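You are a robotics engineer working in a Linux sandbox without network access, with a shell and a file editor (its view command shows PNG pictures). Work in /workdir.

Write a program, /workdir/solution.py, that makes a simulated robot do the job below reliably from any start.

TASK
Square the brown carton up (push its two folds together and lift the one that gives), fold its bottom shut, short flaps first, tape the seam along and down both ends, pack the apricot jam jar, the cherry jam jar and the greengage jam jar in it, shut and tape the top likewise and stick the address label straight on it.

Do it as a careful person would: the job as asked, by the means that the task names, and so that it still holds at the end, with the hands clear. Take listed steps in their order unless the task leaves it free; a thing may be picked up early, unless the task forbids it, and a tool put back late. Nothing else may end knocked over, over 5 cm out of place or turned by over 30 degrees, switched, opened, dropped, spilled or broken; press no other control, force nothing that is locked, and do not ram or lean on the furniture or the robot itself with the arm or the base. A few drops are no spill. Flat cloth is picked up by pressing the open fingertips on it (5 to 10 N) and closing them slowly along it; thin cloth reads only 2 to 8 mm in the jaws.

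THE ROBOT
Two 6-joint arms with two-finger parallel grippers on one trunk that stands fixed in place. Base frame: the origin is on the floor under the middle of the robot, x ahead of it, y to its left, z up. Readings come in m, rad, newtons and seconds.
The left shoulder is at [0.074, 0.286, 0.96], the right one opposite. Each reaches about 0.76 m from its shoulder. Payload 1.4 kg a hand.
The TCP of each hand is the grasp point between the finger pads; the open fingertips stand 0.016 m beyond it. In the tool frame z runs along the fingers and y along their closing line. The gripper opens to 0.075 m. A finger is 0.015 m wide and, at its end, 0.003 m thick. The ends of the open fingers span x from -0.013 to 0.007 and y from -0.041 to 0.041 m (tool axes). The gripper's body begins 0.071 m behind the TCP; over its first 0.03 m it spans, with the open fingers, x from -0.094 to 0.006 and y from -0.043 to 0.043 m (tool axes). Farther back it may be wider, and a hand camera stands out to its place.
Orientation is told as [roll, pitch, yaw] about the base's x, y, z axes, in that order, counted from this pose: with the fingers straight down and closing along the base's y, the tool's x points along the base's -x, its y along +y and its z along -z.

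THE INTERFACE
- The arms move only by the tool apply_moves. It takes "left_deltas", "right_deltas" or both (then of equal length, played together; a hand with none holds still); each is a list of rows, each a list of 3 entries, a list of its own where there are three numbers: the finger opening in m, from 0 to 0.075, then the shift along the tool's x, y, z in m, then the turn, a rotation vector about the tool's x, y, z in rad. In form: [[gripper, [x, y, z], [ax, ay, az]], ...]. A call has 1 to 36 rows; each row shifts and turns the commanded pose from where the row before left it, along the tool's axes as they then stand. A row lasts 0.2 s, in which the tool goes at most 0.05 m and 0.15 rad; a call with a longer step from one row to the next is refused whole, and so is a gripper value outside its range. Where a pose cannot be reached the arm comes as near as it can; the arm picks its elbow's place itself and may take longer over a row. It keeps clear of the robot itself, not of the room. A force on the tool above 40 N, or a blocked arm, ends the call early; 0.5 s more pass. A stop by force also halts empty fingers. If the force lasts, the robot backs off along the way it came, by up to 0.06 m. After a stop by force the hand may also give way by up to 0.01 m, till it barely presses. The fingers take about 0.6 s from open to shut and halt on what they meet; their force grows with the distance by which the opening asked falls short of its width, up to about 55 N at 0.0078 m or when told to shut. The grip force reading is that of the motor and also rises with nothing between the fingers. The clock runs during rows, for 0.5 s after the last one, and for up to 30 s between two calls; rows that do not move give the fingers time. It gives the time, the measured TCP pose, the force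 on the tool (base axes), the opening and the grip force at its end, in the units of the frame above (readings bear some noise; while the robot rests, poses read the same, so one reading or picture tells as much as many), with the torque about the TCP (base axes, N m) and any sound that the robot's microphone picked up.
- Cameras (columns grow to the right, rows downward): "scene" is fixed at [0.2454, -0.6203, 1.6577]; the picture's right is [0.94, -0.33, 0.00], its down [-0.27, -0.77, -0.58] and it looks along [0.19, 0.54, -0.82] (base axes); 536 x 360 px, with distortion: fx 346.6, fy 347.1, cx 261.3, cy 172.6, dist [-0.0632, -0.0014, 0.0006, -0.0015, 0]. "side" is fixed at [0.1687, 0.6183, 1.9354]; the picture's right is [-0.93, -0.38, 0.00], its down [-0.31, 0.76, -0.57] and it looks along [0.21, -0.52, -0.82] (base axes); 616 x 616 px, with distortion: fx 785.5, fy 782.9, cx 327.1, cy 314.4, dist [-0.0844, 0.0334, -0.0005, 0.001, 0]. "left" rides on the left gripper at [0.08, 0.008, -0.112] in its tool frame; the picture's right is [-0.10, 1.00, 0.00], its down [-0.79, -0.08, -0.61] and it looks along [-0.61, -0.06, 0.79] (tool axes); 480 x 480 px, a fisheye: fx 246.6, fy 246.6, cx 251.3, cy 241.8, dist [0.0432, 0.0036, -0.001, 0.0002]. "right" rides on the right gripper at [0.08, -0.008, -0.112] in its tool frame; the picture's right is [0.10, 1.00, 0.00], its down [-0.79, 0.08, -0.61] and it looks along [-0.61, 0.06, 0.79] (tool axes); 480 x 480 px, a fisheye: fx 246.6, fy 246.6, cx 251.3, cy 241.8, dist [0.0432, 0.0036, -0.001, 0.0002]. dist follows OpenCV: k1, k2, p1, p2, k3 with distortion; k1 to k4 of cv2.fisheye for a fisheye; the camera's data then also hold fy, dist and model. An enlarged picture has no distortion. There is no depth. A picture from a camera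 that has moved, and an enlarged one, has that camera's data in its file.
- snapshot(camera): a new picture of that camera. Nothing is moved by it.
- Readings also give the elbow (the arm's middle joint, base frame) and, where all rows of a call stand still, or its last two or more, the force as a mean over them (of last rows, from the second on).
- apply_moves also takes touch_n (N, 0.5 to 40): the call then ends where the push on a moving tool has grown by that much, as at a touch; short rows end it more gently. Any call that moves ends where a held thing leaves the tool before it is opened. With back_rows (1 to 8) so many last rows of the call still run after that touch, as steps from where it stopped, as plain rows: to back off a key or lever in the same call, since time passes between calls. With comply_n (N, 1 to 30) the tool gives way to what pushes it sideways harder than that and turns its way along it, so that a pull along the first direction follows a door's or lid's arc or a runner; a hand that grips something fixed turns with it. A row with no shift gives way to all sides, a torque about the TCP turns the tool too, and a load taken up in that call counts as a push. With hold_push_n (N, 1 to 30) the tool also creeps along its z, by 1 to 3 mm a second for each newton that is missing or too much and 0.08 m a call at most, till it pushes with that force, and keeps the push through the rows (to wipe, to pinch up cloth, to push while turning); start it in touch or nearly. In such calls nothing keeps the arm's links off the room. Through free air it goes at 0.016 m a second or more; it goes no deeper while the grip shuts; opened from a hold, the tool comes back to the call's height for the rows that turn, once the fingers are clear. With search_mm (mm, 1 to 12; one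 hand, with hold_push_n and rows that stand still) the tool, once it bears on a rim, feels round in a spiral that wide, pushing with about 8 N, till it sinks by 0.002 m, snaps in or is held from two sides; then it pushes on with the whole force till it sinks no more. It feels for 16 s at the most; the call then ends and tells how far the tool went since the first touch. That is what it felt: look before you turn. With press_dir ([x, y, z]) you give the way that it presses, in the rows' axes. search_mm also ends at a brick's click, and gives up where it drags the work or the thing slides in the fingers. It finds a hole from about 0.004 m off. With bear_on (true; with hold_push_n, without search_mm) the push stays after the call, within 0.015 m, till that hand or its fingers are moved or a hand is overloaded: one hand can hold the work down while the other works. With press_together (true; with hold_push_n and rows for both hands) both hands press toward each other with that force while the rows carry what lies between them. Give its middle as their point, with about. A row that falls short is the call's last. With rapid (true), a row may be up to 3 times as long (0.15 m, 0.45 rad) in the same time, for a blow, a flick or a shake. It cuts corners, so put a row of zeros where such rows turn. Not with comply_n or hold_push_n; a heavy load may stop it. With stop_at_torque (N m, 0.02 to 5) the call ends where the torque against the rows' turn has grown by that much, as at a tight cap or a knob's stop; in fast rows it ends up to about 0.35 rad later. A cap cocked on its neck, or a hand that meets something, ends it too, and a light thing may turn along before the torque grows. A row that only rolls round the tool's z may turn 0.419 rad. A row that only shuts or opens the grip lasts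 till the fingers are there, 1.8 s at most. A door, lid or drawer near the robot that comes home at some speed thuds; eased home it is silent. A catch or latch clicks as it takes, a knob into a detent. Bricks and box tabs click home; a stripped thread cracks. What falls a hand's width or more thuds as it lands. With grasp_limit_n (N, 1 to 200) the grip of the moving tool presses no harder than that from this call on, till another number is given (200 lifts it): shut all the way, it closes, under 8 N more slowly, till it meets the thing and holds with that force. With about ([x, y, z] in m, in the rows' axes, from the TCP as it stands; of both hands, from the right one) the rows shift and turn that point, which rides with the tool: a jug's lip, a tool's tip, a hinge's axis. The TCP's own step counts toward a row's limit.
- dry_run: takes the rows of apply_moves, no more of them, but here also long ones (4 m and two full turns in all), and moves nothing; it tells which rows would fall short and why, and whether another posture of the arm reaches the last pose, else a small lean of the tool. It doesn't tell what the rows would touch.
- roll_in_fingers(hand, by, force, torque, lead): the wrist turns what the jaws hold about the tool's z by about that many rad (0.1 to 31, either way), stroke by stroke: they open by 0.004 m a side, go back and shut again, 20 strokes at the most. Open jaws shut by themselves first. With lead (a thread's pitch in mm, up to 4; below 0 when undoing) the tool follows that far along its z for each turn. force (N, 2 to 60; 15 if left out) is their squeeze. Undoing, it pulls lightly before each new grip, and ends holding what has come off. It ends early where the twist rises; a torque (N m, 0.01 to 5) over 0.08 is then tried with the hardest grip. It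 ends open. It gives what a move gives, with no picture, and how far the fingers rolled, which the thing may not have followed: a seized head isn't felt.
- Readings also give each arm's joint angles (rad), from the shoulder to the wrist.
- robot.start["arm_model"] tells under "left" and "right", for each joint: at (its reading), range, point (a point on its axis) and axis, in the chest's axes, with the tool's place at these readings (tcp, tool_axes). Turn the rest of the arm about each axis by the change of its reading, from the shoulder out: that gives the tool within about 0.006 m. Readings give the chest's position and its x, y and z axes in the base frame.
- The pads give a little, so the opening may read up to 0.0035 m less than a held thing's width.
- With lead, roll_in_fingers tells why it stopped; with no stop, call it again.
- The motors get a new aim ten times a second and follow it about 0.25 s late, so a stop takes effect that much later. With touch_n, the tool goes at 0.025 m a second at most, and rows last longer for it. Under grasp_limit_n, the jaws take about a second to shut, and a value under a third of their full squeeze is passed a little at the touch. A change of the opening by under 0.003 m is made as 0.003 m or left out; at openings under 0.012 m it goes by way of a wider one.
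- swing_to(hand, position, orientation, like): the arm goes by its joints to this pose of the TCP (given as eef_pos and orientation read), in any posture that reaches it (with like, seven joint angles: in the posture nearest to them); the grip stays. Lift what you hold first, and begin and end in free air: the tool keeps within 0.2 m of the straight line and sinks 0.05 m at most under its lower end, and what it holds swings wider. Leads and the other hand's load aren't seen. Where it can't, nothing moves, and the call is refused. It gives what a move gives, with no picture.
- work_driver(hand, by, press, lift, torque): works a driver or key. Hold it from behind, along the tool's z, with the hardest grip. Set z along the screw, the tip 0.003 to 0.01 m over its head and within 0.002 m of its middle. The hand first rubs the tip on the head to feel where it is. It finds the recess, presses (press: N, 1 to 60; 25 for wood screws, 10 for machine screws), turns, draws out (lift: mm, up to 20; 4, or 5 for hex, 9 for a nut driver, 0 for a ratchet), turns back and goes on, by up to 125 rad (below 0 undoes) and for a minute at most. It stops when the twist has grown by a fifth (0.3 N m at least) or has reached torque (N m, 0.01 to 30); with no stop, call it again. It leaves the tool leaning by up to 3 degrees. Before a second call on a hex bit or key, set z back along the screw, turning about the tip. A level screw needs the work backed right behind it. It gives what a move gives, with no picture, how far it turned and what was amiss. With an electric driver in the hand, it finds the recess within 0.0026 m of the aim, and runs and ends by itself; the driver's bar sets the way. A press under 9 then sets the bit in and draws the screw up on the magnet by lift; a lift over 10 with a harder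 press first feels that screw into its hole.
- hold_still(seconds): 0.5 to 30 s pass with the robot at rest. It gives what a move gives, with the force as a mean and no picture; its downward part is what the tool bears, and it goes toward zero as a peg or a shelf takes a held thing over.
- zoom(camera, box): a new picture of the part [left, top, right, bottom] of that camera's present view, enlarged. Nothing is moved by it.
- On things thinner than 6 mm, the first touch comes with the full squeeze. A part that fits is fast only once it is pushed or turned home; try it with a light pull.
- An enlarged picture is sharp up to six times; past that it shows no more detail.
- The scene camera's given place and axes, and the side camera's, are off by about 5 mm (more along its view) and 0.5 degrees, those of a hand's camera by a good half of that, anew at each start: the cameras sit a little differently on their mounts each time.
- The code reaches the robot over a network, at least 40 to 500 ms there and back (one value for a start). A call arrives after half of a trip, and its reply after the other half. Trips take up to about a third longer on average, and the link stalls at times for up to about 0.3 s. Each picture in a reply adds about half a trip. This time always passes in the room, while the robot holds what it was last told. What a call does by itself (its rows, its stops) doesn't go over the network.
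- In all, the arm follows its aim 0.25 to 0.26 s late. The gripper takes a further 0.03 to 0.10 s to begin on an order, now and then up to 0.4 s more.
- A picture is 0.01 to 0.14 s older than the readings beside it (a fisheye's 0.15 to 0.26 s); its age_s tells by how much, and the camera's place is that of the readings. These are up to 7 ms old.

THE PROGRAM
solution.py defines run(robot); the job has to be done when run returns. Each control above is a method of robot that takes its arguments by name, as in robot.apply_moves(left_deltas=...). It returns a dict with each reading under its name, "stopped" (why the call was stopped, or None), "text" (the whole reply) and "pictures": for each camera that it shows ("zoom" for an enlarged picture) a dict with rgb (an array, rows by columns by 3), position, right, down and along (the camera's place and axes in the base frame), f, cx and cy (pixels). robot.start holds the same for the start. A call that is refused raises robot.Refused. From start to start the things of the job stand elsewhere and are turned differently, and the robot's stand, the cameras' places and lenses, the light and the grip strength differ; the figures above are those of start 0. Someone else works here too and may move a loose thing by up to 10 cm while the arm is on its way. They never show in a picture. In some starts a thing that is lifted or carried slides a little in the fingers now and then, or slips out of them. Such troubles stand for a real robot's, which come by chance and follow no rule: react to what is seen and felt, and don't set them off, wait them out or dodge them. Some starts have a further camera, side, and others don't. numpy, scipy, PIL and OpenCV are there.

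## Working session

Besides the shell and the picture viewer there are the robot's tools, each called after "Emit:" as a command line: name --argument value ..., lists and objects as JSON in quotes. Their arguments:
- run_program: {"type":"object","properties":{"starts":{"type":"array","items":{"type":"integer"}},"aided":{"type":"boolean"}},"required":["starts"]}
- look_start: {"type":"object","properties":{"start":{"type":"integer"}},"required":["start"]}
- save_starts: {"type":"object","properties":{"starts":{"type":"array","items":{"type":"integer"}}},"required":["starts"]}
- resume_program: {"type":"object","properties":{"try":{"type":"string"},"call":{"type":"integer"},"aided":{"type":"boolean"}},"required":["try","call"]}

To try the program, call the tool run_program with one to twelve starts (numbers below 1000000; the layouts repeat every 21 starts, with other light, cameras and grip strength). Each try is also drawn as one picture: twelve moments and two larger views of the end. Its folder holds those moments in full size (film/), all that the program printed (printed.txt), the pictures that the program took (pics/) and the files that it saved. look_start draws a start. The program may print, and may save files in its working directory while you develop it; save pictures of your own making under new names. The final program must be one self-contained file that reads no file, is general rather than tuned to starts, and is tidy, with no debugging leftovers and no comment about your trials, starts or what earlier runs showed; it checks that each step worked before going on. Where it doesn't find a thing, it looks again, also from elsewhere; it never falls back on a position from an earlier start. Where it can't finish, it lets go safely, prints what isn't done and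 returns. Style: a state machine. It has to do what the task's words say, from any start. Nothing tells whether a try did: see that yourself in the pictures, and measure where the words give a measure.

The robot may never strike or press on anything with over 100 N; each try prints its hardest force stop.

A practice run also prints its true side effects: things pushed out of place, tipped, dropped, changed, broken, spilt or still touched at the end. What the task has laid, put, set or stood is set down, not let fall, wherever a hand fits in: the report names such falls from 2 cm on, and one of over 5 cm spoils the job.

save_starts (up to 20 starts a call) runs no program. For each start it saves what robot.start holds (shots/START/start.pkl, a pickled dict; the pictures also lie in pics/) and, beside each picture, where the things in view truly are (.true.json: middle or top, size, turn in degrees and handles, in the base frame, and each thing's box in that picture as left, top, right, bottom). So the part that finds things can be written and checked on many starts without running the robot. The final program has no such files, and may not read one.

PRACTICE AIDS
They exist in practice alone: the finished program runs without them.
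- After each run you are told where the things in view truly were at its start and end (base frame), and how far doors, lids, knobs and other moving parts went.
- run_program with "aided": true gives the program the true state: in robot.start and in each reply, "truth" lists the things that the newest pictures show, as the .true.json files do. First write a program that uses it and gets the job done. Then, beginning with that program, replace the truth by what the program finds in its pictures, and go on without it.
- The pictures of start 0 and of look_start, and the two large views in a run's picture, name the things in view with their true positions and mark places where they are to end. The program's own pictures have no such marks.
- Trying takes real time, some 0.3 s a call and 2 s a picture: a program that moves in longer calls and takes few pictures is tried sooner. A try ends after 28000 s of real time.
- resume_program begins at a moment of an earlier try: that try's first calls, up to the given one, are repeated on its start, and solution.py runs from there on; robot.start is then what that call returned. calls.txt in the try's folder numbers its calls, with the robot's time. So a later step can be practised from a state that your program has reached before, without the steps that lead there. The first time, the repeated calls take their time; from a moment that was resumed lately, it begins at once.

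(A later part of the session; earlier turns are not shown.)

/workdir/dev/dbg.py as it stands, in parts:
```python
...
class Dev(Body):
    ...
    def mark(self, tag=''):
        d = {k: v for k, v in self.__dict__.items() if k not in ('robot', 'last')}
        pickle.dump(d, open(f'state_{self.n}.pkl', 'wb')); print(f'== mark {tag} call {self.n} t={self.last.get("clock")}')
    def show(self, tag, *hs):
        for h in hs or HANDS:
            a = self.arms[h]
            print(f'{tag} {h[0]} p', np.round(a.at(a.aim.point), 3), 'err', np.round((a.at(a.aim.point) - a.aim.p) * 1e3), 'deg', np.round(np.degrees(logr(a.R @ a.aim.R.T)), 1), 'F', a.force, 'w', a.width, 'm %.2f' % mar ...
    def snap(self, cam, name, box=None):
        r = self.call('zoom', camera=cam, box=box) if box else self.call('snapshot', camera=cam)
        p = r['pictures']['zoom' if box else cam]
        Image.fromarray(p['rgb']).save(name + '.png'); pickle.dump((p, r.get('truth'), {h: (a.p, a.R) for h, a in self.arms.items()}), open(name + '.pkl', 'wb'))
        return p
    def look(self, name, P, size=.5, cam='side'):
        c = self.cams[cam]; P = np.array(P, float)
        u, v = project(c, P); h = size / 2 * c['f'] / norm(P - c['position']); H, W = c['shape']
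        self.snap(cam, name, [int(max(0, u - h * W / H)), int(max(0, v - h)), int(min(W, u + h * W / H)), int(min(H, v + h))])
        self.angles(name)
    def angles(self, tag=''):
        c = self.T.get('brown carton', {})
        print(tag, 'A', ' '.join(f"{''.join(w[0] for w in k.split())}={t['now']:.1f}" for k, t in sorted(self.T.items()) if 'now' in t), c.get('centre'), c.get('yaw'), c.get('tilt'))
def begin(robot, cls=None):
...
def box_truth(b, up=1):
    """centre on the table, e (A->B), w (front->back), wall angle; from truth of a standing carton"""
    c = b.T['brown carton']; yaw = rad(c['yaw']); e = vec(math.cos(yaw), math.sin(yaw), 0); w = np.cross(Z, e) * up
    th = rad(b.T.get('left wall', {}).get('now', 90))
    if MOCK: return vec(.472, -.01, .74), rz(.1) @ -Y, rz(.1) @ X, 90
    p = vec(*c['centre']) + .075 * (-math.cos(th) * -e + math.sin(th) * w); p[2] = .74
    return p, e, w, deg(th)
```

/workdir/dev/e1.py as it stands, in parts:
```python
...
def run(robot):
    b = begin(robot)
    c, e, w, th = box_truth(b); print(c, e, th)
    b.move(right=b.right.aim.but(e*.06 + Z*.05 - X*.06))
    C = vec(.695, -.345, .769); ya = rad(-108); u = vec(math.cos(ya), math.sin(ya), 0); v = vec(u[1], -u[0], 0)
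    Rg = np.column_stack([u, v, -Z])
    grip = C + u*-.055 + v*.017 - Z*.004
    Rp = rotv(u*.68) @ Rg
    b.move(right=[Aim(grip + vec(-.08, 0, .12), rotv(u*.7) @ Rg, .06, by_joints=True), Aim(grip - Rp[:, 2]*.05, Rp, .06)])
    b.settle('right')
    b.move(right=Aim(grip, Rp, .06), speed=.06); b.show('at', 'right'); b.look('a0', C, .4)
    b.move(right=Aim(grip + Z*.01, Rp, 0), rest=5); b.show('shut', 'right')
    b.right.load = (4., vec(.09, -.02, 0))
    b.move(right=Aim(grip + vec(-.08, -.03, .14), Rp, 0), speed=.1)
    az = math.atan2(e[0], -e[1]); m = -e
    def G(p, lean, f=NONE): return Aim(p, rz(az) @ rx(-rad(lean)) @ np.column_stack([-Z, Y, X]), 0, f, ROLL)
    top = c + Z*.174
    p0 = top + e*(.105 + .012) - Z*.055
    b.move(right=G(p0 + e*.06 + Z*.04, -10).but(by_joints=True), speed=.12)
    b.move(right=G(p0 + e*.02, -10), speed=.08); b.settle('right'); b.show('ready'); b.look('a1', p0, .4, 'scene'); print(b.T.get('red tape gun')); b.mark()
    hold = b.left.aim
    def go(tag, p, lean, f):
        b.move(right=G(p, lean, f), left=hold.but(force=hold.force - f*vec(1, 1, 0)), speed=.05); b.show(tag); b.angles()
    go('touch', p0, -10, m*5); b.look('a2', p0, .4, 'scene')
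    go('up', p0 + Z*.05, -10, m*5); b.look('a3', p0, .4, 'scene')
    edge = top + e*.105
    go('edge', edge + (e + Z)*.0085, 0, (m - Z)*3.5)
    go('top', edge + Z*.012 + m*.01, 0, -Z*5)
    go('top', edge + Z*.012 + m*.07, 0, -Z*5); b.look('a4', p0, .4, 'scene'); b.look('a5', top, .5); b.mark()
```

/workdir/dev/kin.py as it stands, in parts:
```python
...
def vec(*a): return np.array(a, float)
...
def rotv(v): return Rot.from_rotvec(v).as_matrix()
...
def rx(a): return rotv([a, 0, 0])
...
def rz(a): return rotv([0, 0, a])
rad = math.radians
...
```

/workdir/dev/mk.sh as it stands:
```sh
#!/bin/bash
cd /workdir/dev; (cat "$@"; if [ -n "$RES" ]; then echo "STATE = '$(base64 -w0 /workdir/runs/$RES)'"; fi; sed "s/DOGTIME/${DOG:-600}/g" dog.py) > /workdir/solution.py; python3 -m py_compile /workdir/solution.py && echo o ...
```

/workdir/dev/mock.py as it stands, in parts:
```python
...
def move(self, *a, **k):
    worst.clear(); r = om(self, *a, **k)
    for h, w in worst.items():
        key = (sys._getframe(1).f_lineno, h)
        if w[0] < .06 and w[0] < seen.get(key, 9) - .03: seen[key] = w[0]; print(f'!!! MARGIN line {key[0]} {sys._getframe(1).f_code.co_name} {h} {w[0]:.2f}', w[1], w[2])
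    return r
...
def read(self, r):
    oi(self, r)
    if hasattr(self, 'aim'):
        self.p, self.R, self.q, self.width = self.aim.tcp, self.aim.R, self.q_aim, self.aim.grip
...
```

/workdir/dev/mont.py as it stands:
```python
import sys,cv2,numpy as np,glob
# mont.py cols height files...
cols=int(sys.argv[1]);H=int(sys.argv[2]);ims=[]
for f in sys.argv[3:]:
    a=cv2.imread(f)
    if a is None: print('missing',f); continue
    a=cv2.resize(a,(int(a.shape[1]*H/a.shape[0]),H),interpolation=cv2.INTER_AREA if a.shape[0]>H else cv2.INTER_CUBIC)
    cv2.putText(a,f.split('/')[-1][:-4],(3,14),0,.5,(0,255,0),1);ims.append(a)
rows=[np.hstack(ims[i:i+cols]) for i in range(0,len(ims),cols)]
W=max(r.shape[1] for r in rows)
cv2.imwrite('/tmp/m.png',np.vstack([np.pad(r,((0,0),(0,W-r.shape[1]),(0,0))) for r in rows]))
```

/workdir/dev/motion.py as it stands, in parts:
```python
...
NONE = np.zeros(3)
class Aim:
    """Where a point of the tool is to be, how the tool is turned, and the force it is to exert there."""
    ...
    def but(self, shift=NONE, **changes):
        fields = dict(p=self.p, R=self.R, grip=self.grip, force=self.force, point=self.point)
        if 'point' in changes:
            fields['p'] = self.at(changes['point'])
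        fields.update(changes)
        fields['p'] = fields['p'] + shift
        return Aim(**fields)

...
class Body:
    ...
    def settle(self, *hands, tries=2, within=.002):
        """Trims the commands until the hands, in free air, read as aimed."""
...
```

View /tmp/m.png

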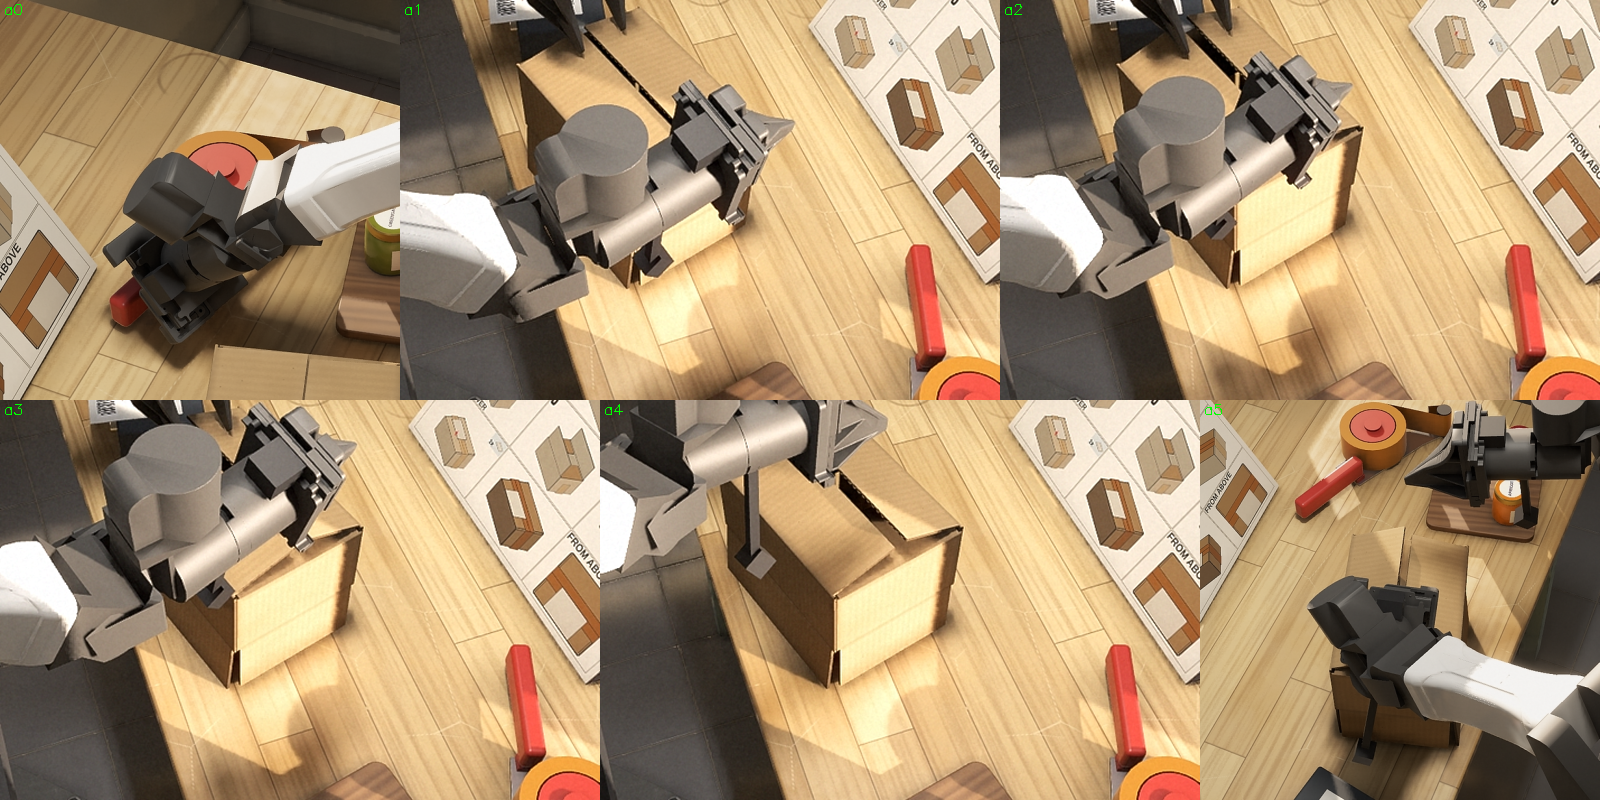

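```bash
cd /workdir/runs/048_start0; head -12 printed.txt; tail -25 calls.txt | cut -c1-250; python3 ../../dev/mont.py 1 900 a0.png
```

```text
[ 0.4524 -0.0145  0.74  ] [ 0.2924 -0.9563  0.    ] 88.1
at r p [ 0.694 -0.286  0.768] err [-2.  1.  3.] deg [-0.1  0.1  0.2] F [-4.9 -0.2  2.9] w 0.06 m 0.19
a0 A bbf=90.3 btf=1.6 bw=91.9 fbf=90.3 ftf=-6.0 lbf=90.7 ltf=-0.6 lw=88.1 rbf=90.3 [0.38, -0.034, 0.864] -73.0 90
shut r p [ 0.694 -0.286  0.768] err [-2.  1. -7.] deg [-0.4  0.5  0.7] F [-0.6 -0.3 -1. ] w 0.038 m 0.19
[136] stopped in row 5 (right hand): the held thing left the tool; the commanded pose is now the measured one []
ready l p [0.437 0.065 0.935] err [ 3. -1.  3.] deg [-0.4 -0.8 -0.1] F [0.6 0.1 4.6] w 0.0499 m 0.88
ready r p [ 0.493 -0.143  0.86 ] err [1. 3. 1.] deg [ 0.2 -0.4  0.4] F [0.2 0.2 0.4] w 0.0 m 0.66
a1 A bbf=78.3 btf=1.2 bw=91.9 fbf=82.8 ftf=-5.5 lbf=90.7 ltf=-0.6 lw=88.1 rbf=89.3 rw=88.1 [0.379, -0.034, 0.864] -73.0 90
None
== mark  call 141 t=None
touch l p [0.44  0.054 0.943] err [  6. -13.  11.] deg [-1.7 -2.8 -1.5] F [-0.7  0.4  2.1] w 0.0499 m 0.88
touch r p [ 0.461 -0.082  0.868] err [-25.  45.   9.] deg [5.6 2.3 5.9] F [ 1.5 -0.2 -0.6] w 0.0 m 0.65
126 244.1 s apply_moves
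127 245.8 s apply_moves
128 245.9 s zoom
129 247.5 s apply_moves
130 251.2 s apply_moves
131 252.3 s apply_moves
132 253.4 s apply_moves
133 255.2 s apply_moves
134 255.4 s zoom
135 257.6 s apply_moves
136 259.8 s apply_moves
137 265.1 s apply_moves
138 266.8 s apply_moves
139 267.8 s apply_moves
140 268.9 s apply_moves
141 269.1 s zoom
142 270.5 s apply_moves
143 270.7 s zoom
144 272.8 s apply_moves
145 272.9 s zoom
146 275.0 s apply_moves
147 276.4 s apply_moves
148 278.5 s apply_moves
149 278.6 s zoom
150 279.0 s zoom
```

View /workdir/runs/048_start0/film.png

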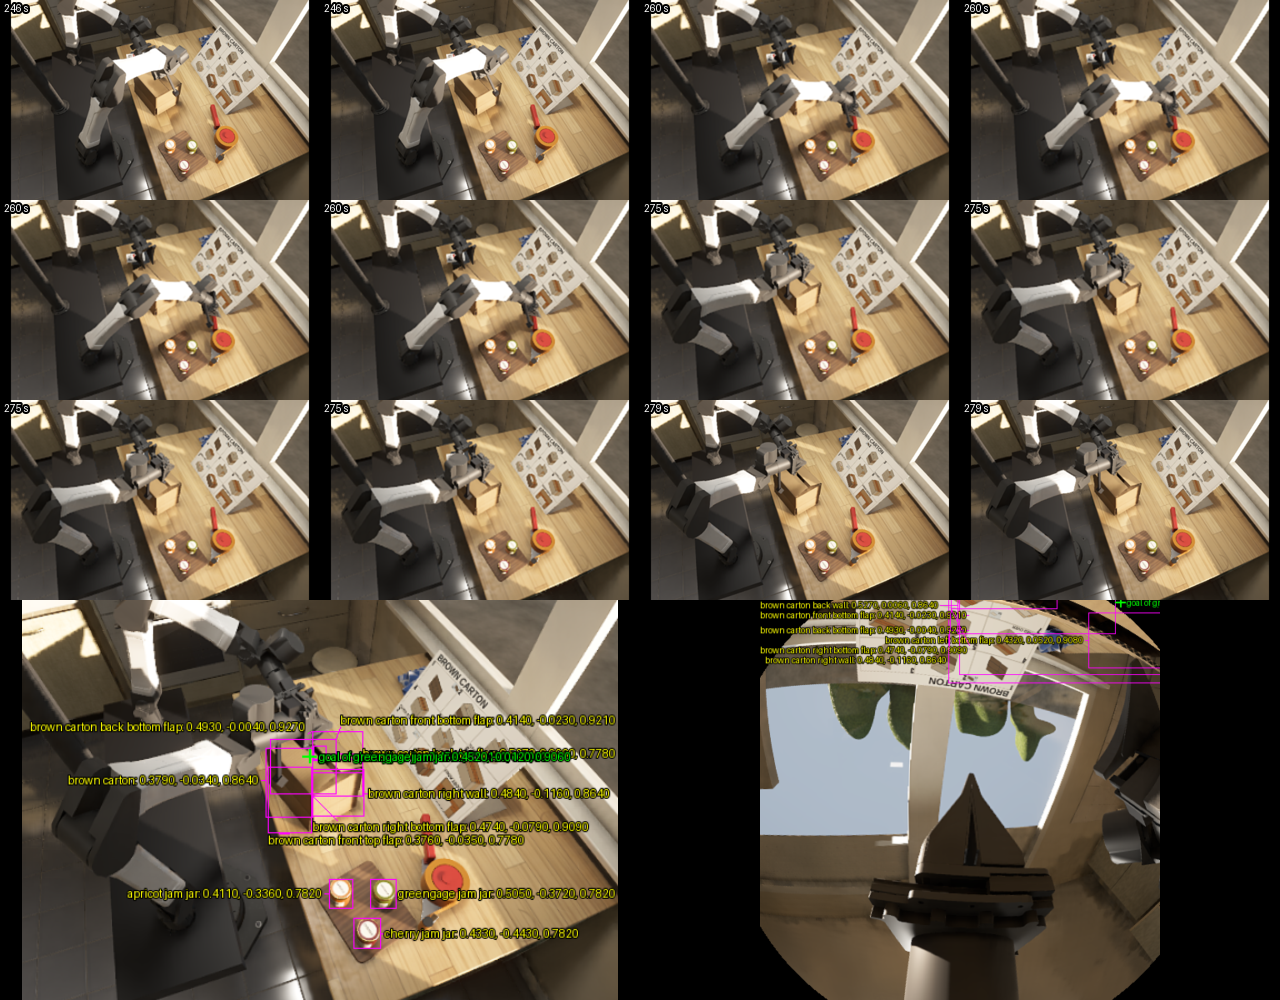

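```bash
cd /workdir/dev; python3 - <<'E'
s=open('e1.py').read()
s=s.replace("""b.move(right=Aim(grip + Z*.01, Rp, 0), rest=5); b.show('shut', 'right')
""","""b.move(right=Aim(grip, Rp, .028), rest=5); b.show('shut', 'right')
    u = -Y; v = -X; Rg = np.column_stack([u, v, -Z]); grip = vec(.62, -.29, .765)
    b.move(right=Aim(grip, rotv(u*.55) @ Rg, .028, -X*2), speed=.06); b.move(right=b.right.aim.but(grip=.06, force=NONE), rest=3)
    Rp = rotv(u*.22) @ Rg
    b.move(right=Aim(grip, Rp, .06), speed=.06); b.settle('right'); b.look('a0', C, .4)
    b.move(right=Aim(grip, Rp, 0), rest=5); b.show('shut', 'right'); b.mark()
""").replace("b.show('at', 'right'); b.look('a0', C, .4)","b.show('at', 'right')").replace("vec(-.08, -.03, .14)","vec(-.04, -.03, .14)")
s=s.replace("    az = math","    if not MOCK and b.right.width < .01: return\n    az = math")
open('e1.py','w').write(s)
E
RES=046_start0/state_128.pkl DOG=250 ./mk.sh kin.py motion.py dbg.py e1.py; timeout 60 python3 mock.py
```

```text
ok
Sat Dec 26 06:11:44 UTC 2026
[ 0.472 -0.01   0.74 ] [ 0.0998 -0.995   0.    ] 90
== mark  call 137 t=17.6
{'name': 'red tape gun', 'centre': [0.67, -0.344, 0.769], 'yaw': -90.0, 'handles': [[0.653, -0.251, 0.769]]}
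== mark  call 141 t=27.9
== mark  call 150 t=36.4
wall 1 s
sim time 36.4
```

Emit:
resume_program --try "046_start0" --call 128 --aided true

```text
start 0: the program ran to its end; ended at 289 s after 26 calls; force stops 0; side effects: parcel back bottom is still touched; parcel front bottom is still touched; parcel gun is still touched; picture: runs/049_start0/film.png
truly, at the start (base frame, m): brown carton middle [0.526, 0.044, 0.742], turned -85.0 degrees; apricot jam jar middle [0.411, -0.336, 0.782], turned -78.0 degrees; brown carton inside top [0.484, 0.04, 0.819], turned -85.0 degrees; cherry jam jar middle [0.433, -0.443, 0.782], turned -78.0 degrees; greengage jam jar middle [0.505, -0.372, 0.782], turned -78.0 degrees; address label middle [0.41, 0.26, 0.815], turned -100.0 degrees; brown carton left bottom flap middle [0.441, 0.066, 0.749], turned to 0.0 degrees (shut 90.0, open 0.0); brown carton front bottom flap middle [0.44, 0.036, 0.742], turned to 0.0 degrees (shut 90.0, open 0.0); label feeder middle [0.436, 0.255, 0.777], turned -100.0 degrees; jam board middle [0.461, -0.381, 0.746], turned -78.0 degrees; brown carton back bottom flap middle [0.454, -0.113, 0.751], turned to 0.0 degrees (shut 90.0, open 0.0); brown carton left wall middle [0.523, 0.074, 0.749], turned to 2.0 degrees (shut 90.0, open 0.0); brown carton right bottom flap middle [0.46, -0.143, 0.744], turned to -0.0 degrees (shut 90.0, open 0.0); brown carton back wall middle [0.54, -0.106, 0.751], turned to 178.0 degrees (shut 90.0, open 0.0); brown carton left top flap middle [0.605, 0.081, 0.749], turned to 0.0 degrees (shut 90.0, open 0.0); brown carton front top flap middle [0.612, 0.052, 0.742], turned to 0.0 degrees (shut 90.0, open 0.0)
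truly, at the end (base frame, m): brown carton middle [0.364, -0.017, 0.864], turned -80.0 degrees; apricot jam jar middle [0.411, -0.336, 0.782], turned -78.0 degrees; brown carton inside top [0.439, -0.004, 0.906], turned -80.0 degrees; cherry jam jar middle [0.433, -0.443, 0.782], turned -78.0 degrees; greengage jam jar middle [0.505, -0.372, 0.782], turned -78.0 degrees; address label middle [0.41, 0.26, 0.815], turned -100.0 degrees; brown carton left bottom flap middle [0.427, 0.061, 0.908], turned to 90.7 degrees (shut 90.0, open 0.0); brown carton left wall middle [0.421, 0.099, 0.864], turned to 88.0 degrees (shut 90.0, open 0.0); brown carton front bottom flap middle [0.401, -0.01, 0.912], turned to 90.3 degrees (shut 90.0, open 0.0); red tape gun middle [0.462, -0.146, 1.016], turned -127.0 degrees; brown carton back bottom flap middle [0.478, -0.002, 0.912], turned to 90.3 degrees (shut 90.0, open 0.0); brown carton back wall middle [0.516, 0.005, 0.864], turned to 92.0 degrees (shut 90.0, open 0.0); brown carton right bottom flap middle [0.453, -0.074, 0.908], turned to 90.3 degrees (shut 90.0, open 0.0); brown carton left top flap middle [0.421, 0.099, 0.781], turned to -0.6 degrees (shut 90.0, open 0.0); brown carton front top flap middle [0.36, -0.018, 0.778], turned to -6.0 degrees (shut 90.0, open 0.0); brown carton back top flap middle [0.515, 0.005, 0.778], turned to 1.5 degrees (shut 90.0, open 0.0)
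truly, parts that move: brown carton left bottom flap turns from 90 (shut) to 0 (open) degrees: 0 at the start, 0 to 90.7 on the way, 90.7 at the end; brown carton front bottom flap turns from 90 (shut) to 0 (open) degrees: 0 at the start, 0 to 90.3 on the way, 90.3 at the end; brown carton back bottom flap turns from 90 (shut) to 0 (open) degrees: 0 at the start, 0 to 90.3 on the way, 90.3 at the end; brown carton left wall turns from 90 (shut) to 0 (open) degrees: 2 at the start, 2 to 88.1 on the way, 88 at the end; brown carton right bottom flap turns from 90 (shut) to 0 (open) degrees: -0 at the start, -0 to 90.3 on the way, 90.3 at the end; brown carton back wall turns from 90 (shut) to 0 (open) degrees: 178 at the start, 91.9 to 178 on the way, 92 at the end; brown carton left top flap turns from 90 (shut) to 0 (open) degrees: 0 at the start, -0.6 to 0 on the way, -0.6 at the end; brown carton front top flap turns from 90 (shut) to 0 (open) degrees: 0 at the start, -6 to 0 on the way, -6 at the end
 -0.1] F [ 0.3  0.5 -4.9] w 0.0217 m 0.66
a1 A bbf=90.3 btf=1.6 bw=91.9 fbf=90.3 ftf=-6.0 lbf=90.7 ltf=-0.6 lw=88.1 rbf=90.3 [0.38, -0.034, 0.864] -73.0 90
{'name': 'red tape gun', 'centre': [0.504, -0.215, 0.996], 'size': [0.307, 0.125, 0.058], 'yaw': 113.0, 'tilt': 89, 'foot_top_z': [0.833, 1.159], 'handles': [[0.506, -0.214, 1.091]]}
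== mark  call 145 t=None
[146] None ['heard: rip']
touch l p [0.428 0.053 0.912] err [-1. -9. -6.] deg [-0.2  0.6 -0.5] F [-0.1 -0.2 16. ] w 0.0499 m 0.88
touch r p [ 0.488 -0.125  0.864] err [2. 1. 5.] deg [ 1.2 -0.3 -0.8] F [ 3.3 -5.3 -3.8] w 0.0217 m 0.65
 A bbf=90.3 btf=1.6 bw=91.9 fbf=90.3 ftf=-6.0 lbf=90.7 ltf=-0.6 lw=88.1 rbf=90.3 [0.379, -0.031, 0.866] -73.0 90
a2 A bbf=90.3 btf=1.6 bw=91.9 fbf=90.3 ftf=-6.0 lbf=90.7 ltf=-0.6 lw=88.1 rbf=90.3 [0.379, -0.031, 0.866] -73.0 90
up l p [0.429 0.052 0.912] err [  0. -10.  -6.] deg [-0.4  0.5 -0.4] F [ 0.3  1.1 16.2] w 0.0499 m 0.88
up r p [ 0.485 -0.123  0.908] err [-2.  4. -1.] deg [ 1.1  0.2 -0.3] F [ 0.9 -4.  -5.6] w 0.0217 m 0.78
 A bbf=90.3 btf=1.6 bw=91.9 fbf=90.3 ftf=-6.0 lbf=90.7 ltf=-0.6 lw=88.1 rbf=90.3 [0.379, -0.028, 0.867] -73.0 90
a3 A bbf=90.3 btf=1.6 bw=91.9 fbf=90.3 ftf=-6.0 lbf=90.7 ltf=-0.6 lw=88.1 rbf=90.3 [0.379, -0.028, 0.868] -73.0 90
edge l p [0.428 0.053 0.911] err [-1. -9. -7.] deg [-0.4  0.7 -0.4] F [ 0.6  0.9 15. ] w 0.0499 m 0.88
edge r p [ 0.464 -0.135  0.888] err [-21. -12. -35.] deg [-2.3  5.3 -0.5] F [ 0.5 -4.3 -5.8] w 0.0217 m 0.85
 A bbf=90.3 btf=1.6 bw=91.9 fbf=90.3 ftf=-6.0 lbf=90.7 ltf=-0.6 lw=88.1 rbf=90.3 [0.38, -0.033, 0.864] -73.0 90
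top l p [0.43  0.056 0.911] err [ 1. -6. -7.] deg [-0.3  0.7 -0. ] F [ 0.1  0.2 15.6] w 0.0499 m 0.88
top r p [ 0.452 -0.141  0.879] err [-29. -36. -47.] deg [-6.3  7.1 -1.8] F [-0.2 -2.7 -5.1] w 0.0217 m 0.86
 A bbf=90.3 btf=1.6 bw=91.9 fbf=90.3 ftf=-6.0 lbf=90.7 ltf=-0.6 lw=88.1 rbf=90.3 [0.38, -0.033, 0.864] -73.0 90
top l p [0.43  0.056 0.911] err [ 1. -6. -7.] deg [-0.3  0.7  0. ] F [ 0.   0.1 14.7] w 0.0499 m 0.88
top r p [ 0.439 -0.128  0.865] err [-23. -80. -61.] deg [-13.5   7.6  -5.3] F [-0.9 -6.7 -4.2] w 0.0217 m 0.90
 A bbf=90.3 btf=1.5 bw=92.0 fbf=90.3 ftf=-6.0 lbf=90.7 ltf=-0.6 lw=88.0 rbf=90.3 [0.364, -0.017, 0.864] -80.0 90
a4 A bbf=90.3 btf=1.5 bw=92.0 fbf=90.3 ftf=-6.0 lbf=90.7 ltf=-0.6 lw=88.0 rbf=90.3 [0.364, -0.017, 0.864] -80.0 90
a5 A bbf=90.3 btf=1.5 bw=92.0 fbf=90.3 ftf=-6.0 lbf=90.7 ltf=-0.6 lw=88.0 rbf=90.3 [0.364, -0.017, 0.864] -80.0 90
== mark  call 154 t=None
wall 123 s
```

```bash
cd /workdir/runs/049_start0; head -8 printed.txt; python3 ../../dev/mont.py 3 400 a0.png a1.png a2.png a3.png a4.png a5.png
```

```text
[ 0.4524 -0.0145  0.74  ] [ 0.2924 -0.9563  0.    ] 88.1
at r p [ 0.694 -0.286  0.768] err [-2.  2.  3.] deg [-0.3  0.1 -0.1] F [-5.  -0.6  1.8] w 0.06 m 0.19
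shut r p [ 0.694 -0.286  0.767] err [-2.  1.  2.] deg [-0.6  0.3  0.5] F [-4.6 -0.1  1.9] w 0.038 m 0.19
a0 A bbf=90.3 btf=1.6 bw=91.9 fbf=90.3 lbf=90.7 ltf=-0.6 lw=88.1 rbf=90.3 [0.38, -0.034, 0.864] -73.0 90
shut r p [ 0.618 -0.291  0.765] err [-2. -1. -0.] deg [-0.2  0.4  0.3] F [-2.4 -0.4  2.2] w 0.0217 m 0.20
== mark  call 139 t=266.8
ready l p [0.43  0.063 0.911] err [ 1.  1. -7.] deg [1.  0.9 0.7] F [ 0.2  0.3 16.2] w 0.0499 m 0.88
ready r p [ 0.493 -0.147  0.859] err [ 1. -2.  0.] deg [-0.2 -0.3 -0.1] F [ 0.3  0.5 -4.9] w 0.0217 m 0.66
```

View /tmp/m.png

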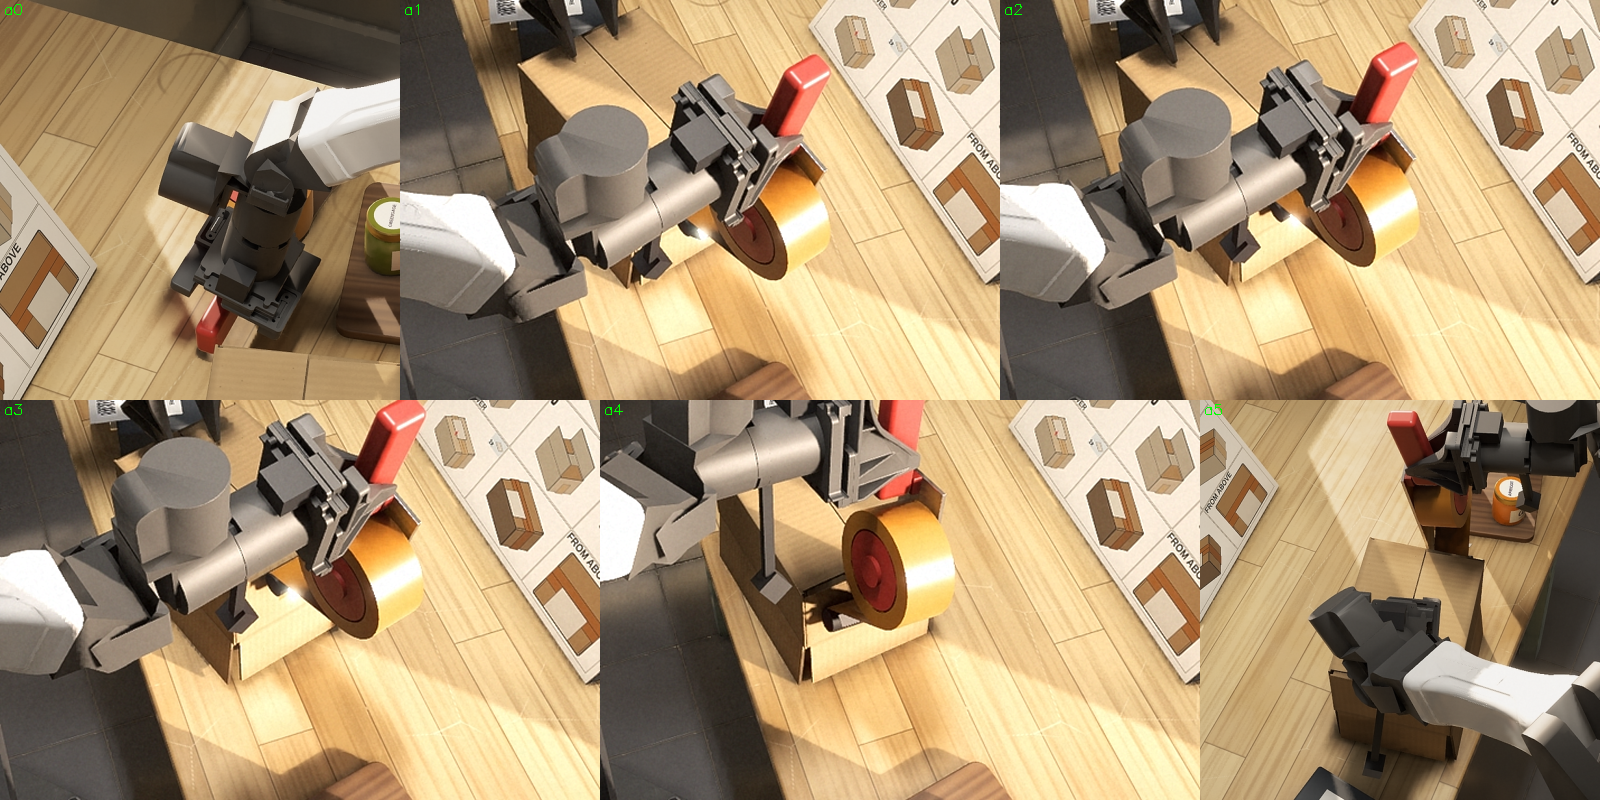

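```bash
cd /workdir/runs/049_start0; python3 ../../dev/mont.py 2 700 a3.png a4.png
```

```text
(no output)
```

View /tmp/m.png

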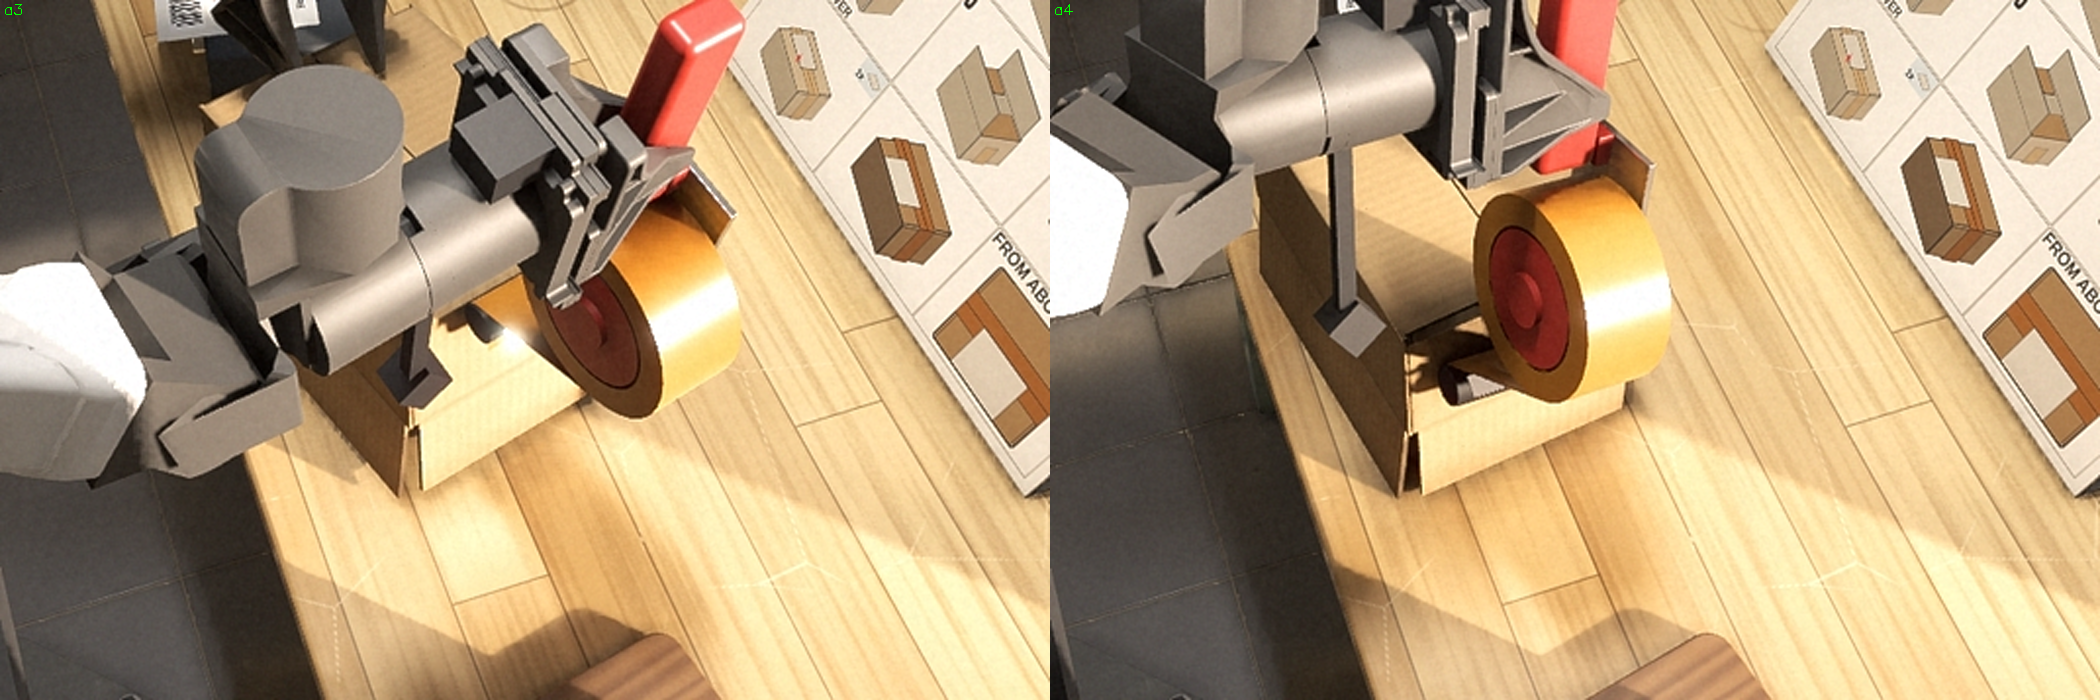

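```bash
cd /workdir/dev; cat > e1.py <<'E'
ROLL = vec(.1965, .0333, -.004)
def run(robot):
    b = begin(robot)
    c, e, w, th = box_truth(b); print(c, e, th)
    az = math.atan2(e[0], -e[1]); m = -e
    def G(p, lean, f=NONE): return Aim(p + w*.008, rz(az) @ rx(-rad(lean)) @ np.column_stack([-Z, Y, X]), 0, f, ROLL)
    top = c + Z*.174
    p0 = top + e*(.105 + .012) - Z*.055
    hold = b.left.aim
    def go(tag, p, lean, f, **k):
        b.move(right=G(p, lean, f), left=hold.but(force=hold.force - f*vec(1, 1, 0)), speed=.05, **k); b.show(tag, 'right'); b.angles()
    go('touch', p0, -10, m*4); b.snap('right', 'a0')
    go('up', p0 + Z*.03, -10, m*4)
    go('up', p0 + Z*.062, -5, m*3); b.snap('right', 'a1')
    edge = top + e*.105
    go('edge', edge + Z*.013, 0, m*2)
    go('top', edge + Z*.012 + m*.02, 0, m*1 - Z*4); b.look('a2', p0, .4, 'scene')
    go('top', edge + Z*.012 + m*.05, 0, -Z*6)
    go('top', edge + Z*.012 + m*.08, 0, -Z*6); b.snap('right', 'a3'); b.look('a4', p0, .4, 'scene'); b.look('a5', top, .5); b.mark()
E
RES=049_start0/state_145.pkl DOG=250 ./mk.sh kin.py motion.py dbg.py e1.py; timeout 60 python3 mock.py
```

```text
ok
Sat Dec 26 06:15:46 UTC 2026
[ 0.472 -0.01   0.74 ] [ 0.0998 -0.995   0.    ] 90
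== mark  call 158 t=11.1
wall 1 s
sim time 11.1
```

Emit:
resume_program --try "049_start0" --call 145 --aided true

```text
start 0: the program ran to its end; ended at 292 s after 13 calls; force stops 0; side effects: parcel back bottom is still touched; parcel front bottom is still touched; parcel gun is still touched; picture: runs/050_start0/film.png
truly, at the start (base frame, m): brown carton middle [0.526, 0.044, 0.742], turned -85.0 degrees; apricot jam jar middle [0.411, -0.336, 0.782], turned -78.0 degrees; brown carton inside top [0.484, 0.04, 0.819], turned -85.0 degrees; cherry jam jar middle [0.433, -0.443, 0.782], turned -78.0 degrees; greengage jam jar middle [0.505, -0.372, 0.782], turned -78.0 degrees; address label middle [0.41, 0.26, 0.815], turned -100.0 degrees; brown carton left bottom flap middle [0.441, 0.066, 0.749], turned to 0.0 degrees (shut 90.0, open 0.0); brown carton front bottom flap middle [0.44, 0.036, 0.742], turned to 0.0 degrees (shut 90.0, open 0.0); label feeder middle [0.436, 0.255, 0.777], turned -100.0 degrees; jam board middle [0.461, -0.381, 0.746], turned -78.0 degrees; brown carton back bottom flap middle [0.454, -0.113, 0.751], turned to 0.0 degrees (shut 90.0, open 0.0); brown carton left wall middle [0.523, 0.074, 0.749], turned to 2.0 degrees (shut 90.0, open 0.0); brown carton right bottom flap middle [0.46, -0.143, 0.744], turned to -0.0 degrees (shut 90.0, open 0.0); brown carton back wall middle [0.54, -0.106, 0.751], turned to 178.0 degrees (shut 90.0, open 0.0); brown carton left top flap middle [0.605, 0.081, 0.749], turned to 0.0 degrees (shut 90.0, open 0.0); brown carton front top flap middle [0.612, 0.052, 0.742], turned to 0.0 degrees (shut 90.0, open 0.0)
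truly, at the end (base frame, m): brown carton middle [0.38, -0.033, 0.864], turned -73.0 degrees; apricot jam jar middle [0.411, -0.336, 0.782], turned -78.0 degrees; brown carton inside top [0.453, -0.011, 0.906], turned -73.0 degrees; cherry jam jar middle [0.433, -0.443, 0.782], turned -78.0 degrees; greengage jam jar middle [0.505, -0.372, 0.782], turned -78.0 degrees; address label middle [0.41, 0.26, 0.815], turned -100.0 degrees; brown carton left bottom flap middle [0.433, 0.052, 0.908], turned to 90.7 degrees (shut 90.0, open 0.0); brown carton left wall middle [0.423, 0.089, 0.864], turned to 88.0 degrees (shut 90.0, open 0.0); red tape gun middle [0.473, -0.088, 1.067], turned -158.0 degrees; brown carton front bottom flap middle [0.416, -0.022, 0.912], turned to 90.3 degrees (shut 90.0, open 0.0); brown carton back bottom flap middle [0.492, -0.004, 0.912], turned to 90.3 degrees (shut 90.0, open 0.0); brown carton back wall middle [0.528, 0.007, 0.864], turned to 92.0 degrees (shut 90.0, open 0.0); brown carton left top flap middle [0.423, 0.089, 0.781], turned to -0.6 degrees (shut 90.0, open 0.0); brown carton right bottom flap middle [0.475, -0.079, 0.908], turned to 90.2 degrees (shut 90.0, open 0.0); brown carton front top flap middle [0.376, -0.035, 0.778], turned to -6.0 degrees (shut 90.0, open 0.0); brown carton back top flap middle [0.527, 0.006, 0.778], turned to 1.6 degrees (shut 90.0, open 0.0)
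truly, parts that move: brown carton left bottom flap turns from 90 (shut) to 0 (open) degrees: 0 at the start, 0 to 90.7 on the way, 90.7 at the end; brown carton front bottom flap turns from 90 (shut) to 0 (open) degrees: 0 at the start, 0 to 90.3 on the way, 90.3 at the end; brown carton back bottom flap turns from 90 (shut) to 0 (open) degrees: 0 at the start, 0 to 90.3 on the way, 90.3 at the end; brown carton left wall turns from 90 (shut) to 0 (open) degrees: 2 at the start, 2 to 88.1 on the way, 88 at the end; brown carton right bottom flap turns from 90 (shut) to 0 (open) degrees: -0 at the start, -0 to 90.3 on the way, 90.2 at the end; brown carton back wall turns from 90 (shut) to 0 (open) degrees: 178 at the start, 91.9 to 178 on the way, 92 at the end; brown carton left top flap turns from 90 (shut) to 0 (open) degrees: 0 at the start, -0.6 to 0 on the way, -0.6 at the end; brown carton front top flap turns from 90 (shut) to 0 (open) degrees: 0 at the start, -6 to 0 on the way, -6 at the end
[ 0.4524 -0.0145  0.74  ] [ 0.2924 -0.9563  0.    ] 88.1
touch r p [ 0.491 -0.128  0.855] err [-4. -4. -4.] deg [ 0.6  0.8 -1.1] F [-1.5 -6.  -4.2] w 0.0217 m 0.67
 A bbf=90.3 btf=1.6 bw=91.9 fbf=90.3 ftf=-6.0 lbf=90.7 ltf=-0.6 lw=88.1 rbf=90.3 [0.379, -0.033, 0.864] -73.0 90
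up r p [ 0.495 -0.125  0.887] err [ 1. -1. -2.] deg [ 0.7  0.1 -1.1] F [ 0.3 -3.4 -5.7] w 0.0217 m 0.75
 A bbf=90.3 btf=1.6 bw=92.0 fbf=90.3 ftf=-6.0 lbf=90.7 ltf=-0.6 lw=88.0 rbf=90.3 [0.379, -0.031, 0.865] -73.0 90
[149] None ['heard: rip']
up r p [ 0.486 -0.103  0.922] err [-8. 21.  1.] deg [2.6 0.4 2.2] F [ 0.3  0.6 -5.3] w 0.0217 m 0.86
 A bbf=90.3 btf=1.6 bw=92.0 fbf=90.3 ftf=-6.0 lbf=90.7 ltf=-0.6 lw=88.0 rbf=90.1 [0.38, -0.033, 0.864] -73.0 90
edge r p [ 0.483 -0.092  0.928] err [-8. 21.  1.] deg [2.9 0.9 2.3] F [ 0.3 -0.4 -5.1] w 0.0217 m 0.89
 A bbf=90.3 btf=1.6 bw=92.0 fbf=90.3 ftf=-6.0 lbf=90.7 ltf=-0.6 lw=88.0 rbf=90.1 [0.38, -0.033, 0.864] -73.0 90
[152] None ['heard: rip']
top r p [ 0.478 -0.088  0.919] err [-7.  6. -7.] deg [0.5 1.6 0.8] F [-1.7 -1.8 -0.8] w 0.0217 m 0.89
 A bbf=90.3 btf=1.6 bw=92.0 fbf=90.3 ftf=-6.0 lbf=90.7 ltf=-0.6 lw=88.0 rbf=90.2 [0.38, -0.033, 0.864] -73.0 90
a2 A bbf=90.3 btf=1.6 bw=92.0 fbf=90.3 ftf=-6.0 lbf=90.7 ltf=-0.6 lw=88.0 rbf=90.2 [0.38, -0.033, 0.864] -73.0 90
[154] None ['heard: rip']
top r p [ 0.476 -0.073  0.918] err [ 0. -8. -8.] deg [-1.2  0.5 -1. ] F [-2.1 -1.7  0.6] w 0.0217 m 0.91
 A bbf=90.3 btf=1.6 bw=92.0 fbf=90.3 ftf=-6.0 lbf=90.7 ltf=-0.6 lw=88.0 rbf=90.2 [0.38, -0.033, 0.864] -73.0 90
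[155] None ['heard: rip']
top r p [ 0.468 -0.044  0.918] err [ 1. -8. -8.] deg [-1.3  0.3 -1.1] F [-0.9 -0.9  1. ] w 0.0217 m 0.94
 A bbf=90.3 btf=1.6 bw=92.0 fbf=90.3 ftf=-6.0 lbf=90.7 ltf=-0.6 lw=88.0 rbf=90.2 [0.38, -0.033, 0.864] -73.0 90
a4 A bbf=90.3 btf=1.6 bw=92.0 fbf=90.3 ftf=-6.0 lbf=90.7 ltf=-0.6 lw=88.0 rbf=90.2 [0.38, -0.033, 0.864] -73.0 90
a5 A bbf=90.3 btf=1.6 bw=92.0 fbf=90.3 ftf=-6.0 lbf=90.7 ltf=-0.6 lw=88.0 rbf=90.2 rw=88.0 [0.38, -0.033, 0.864] -73.0 90
== mark  call 158 t=None
wall 45 s
```

```bash
cd /workdir/runs/050_start0; head -8 printed.txt; python3 ../../dev/mont.py 3 500 a0.png a1.png a2.png a3.png a4.png a5.png
```

```text
[ 0.4524 -0.0145  0.74  ] [ 0.2924 -0.9563  0.    ] 88.1
touch r p [ 0.491 -0.128  0.855] err [-4. -4. -4.] deg [ 0.6  0.8 -1.1] F [-1.5 -6.  -4.2] w 0.0217 m 0.67
 A bbf=90.3 btf=1.6 bw=91.9 fbf=90.3 ftf=-6.0 lbf=90.7 ltf=-0.6 lw=88.1 rbf=90.3 [0.379, -0.033, 0.864] -73.0 90
up r p [ 0.495 -0.125  0.887] err [ 1. -1. -2.] deg [ 0.7  0.1 -1.1] F [ 0.3 -3.4 -5.7] w 0.0217 m 0.75
 A bbf=90.3 btf=1.6 bw=92.0 fbf=90.3 ftf=-6.0 lbf=90.7 ltf=-0.6 lw=88.0 rbf=90.3 [0.379, -0.031, 0.865] -73.0 90
[149] None ['heard: rip']
up r p [ 0.486 -0.103  0.922] err [-8. 21.  1.] deg [2.6 0.4 2.2] F [ 0.3  0.6 -5.3] w 0.0217 m 0.86
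 A bbf=90.3 btf=1.6 bw=92.0 fbf=90.3 ftf=-6.0 lbf=90.7 ltf=-0.6 lw=88.0 rbf=90.1 [0.38, -0.033, 0.864] -73.0 90
```

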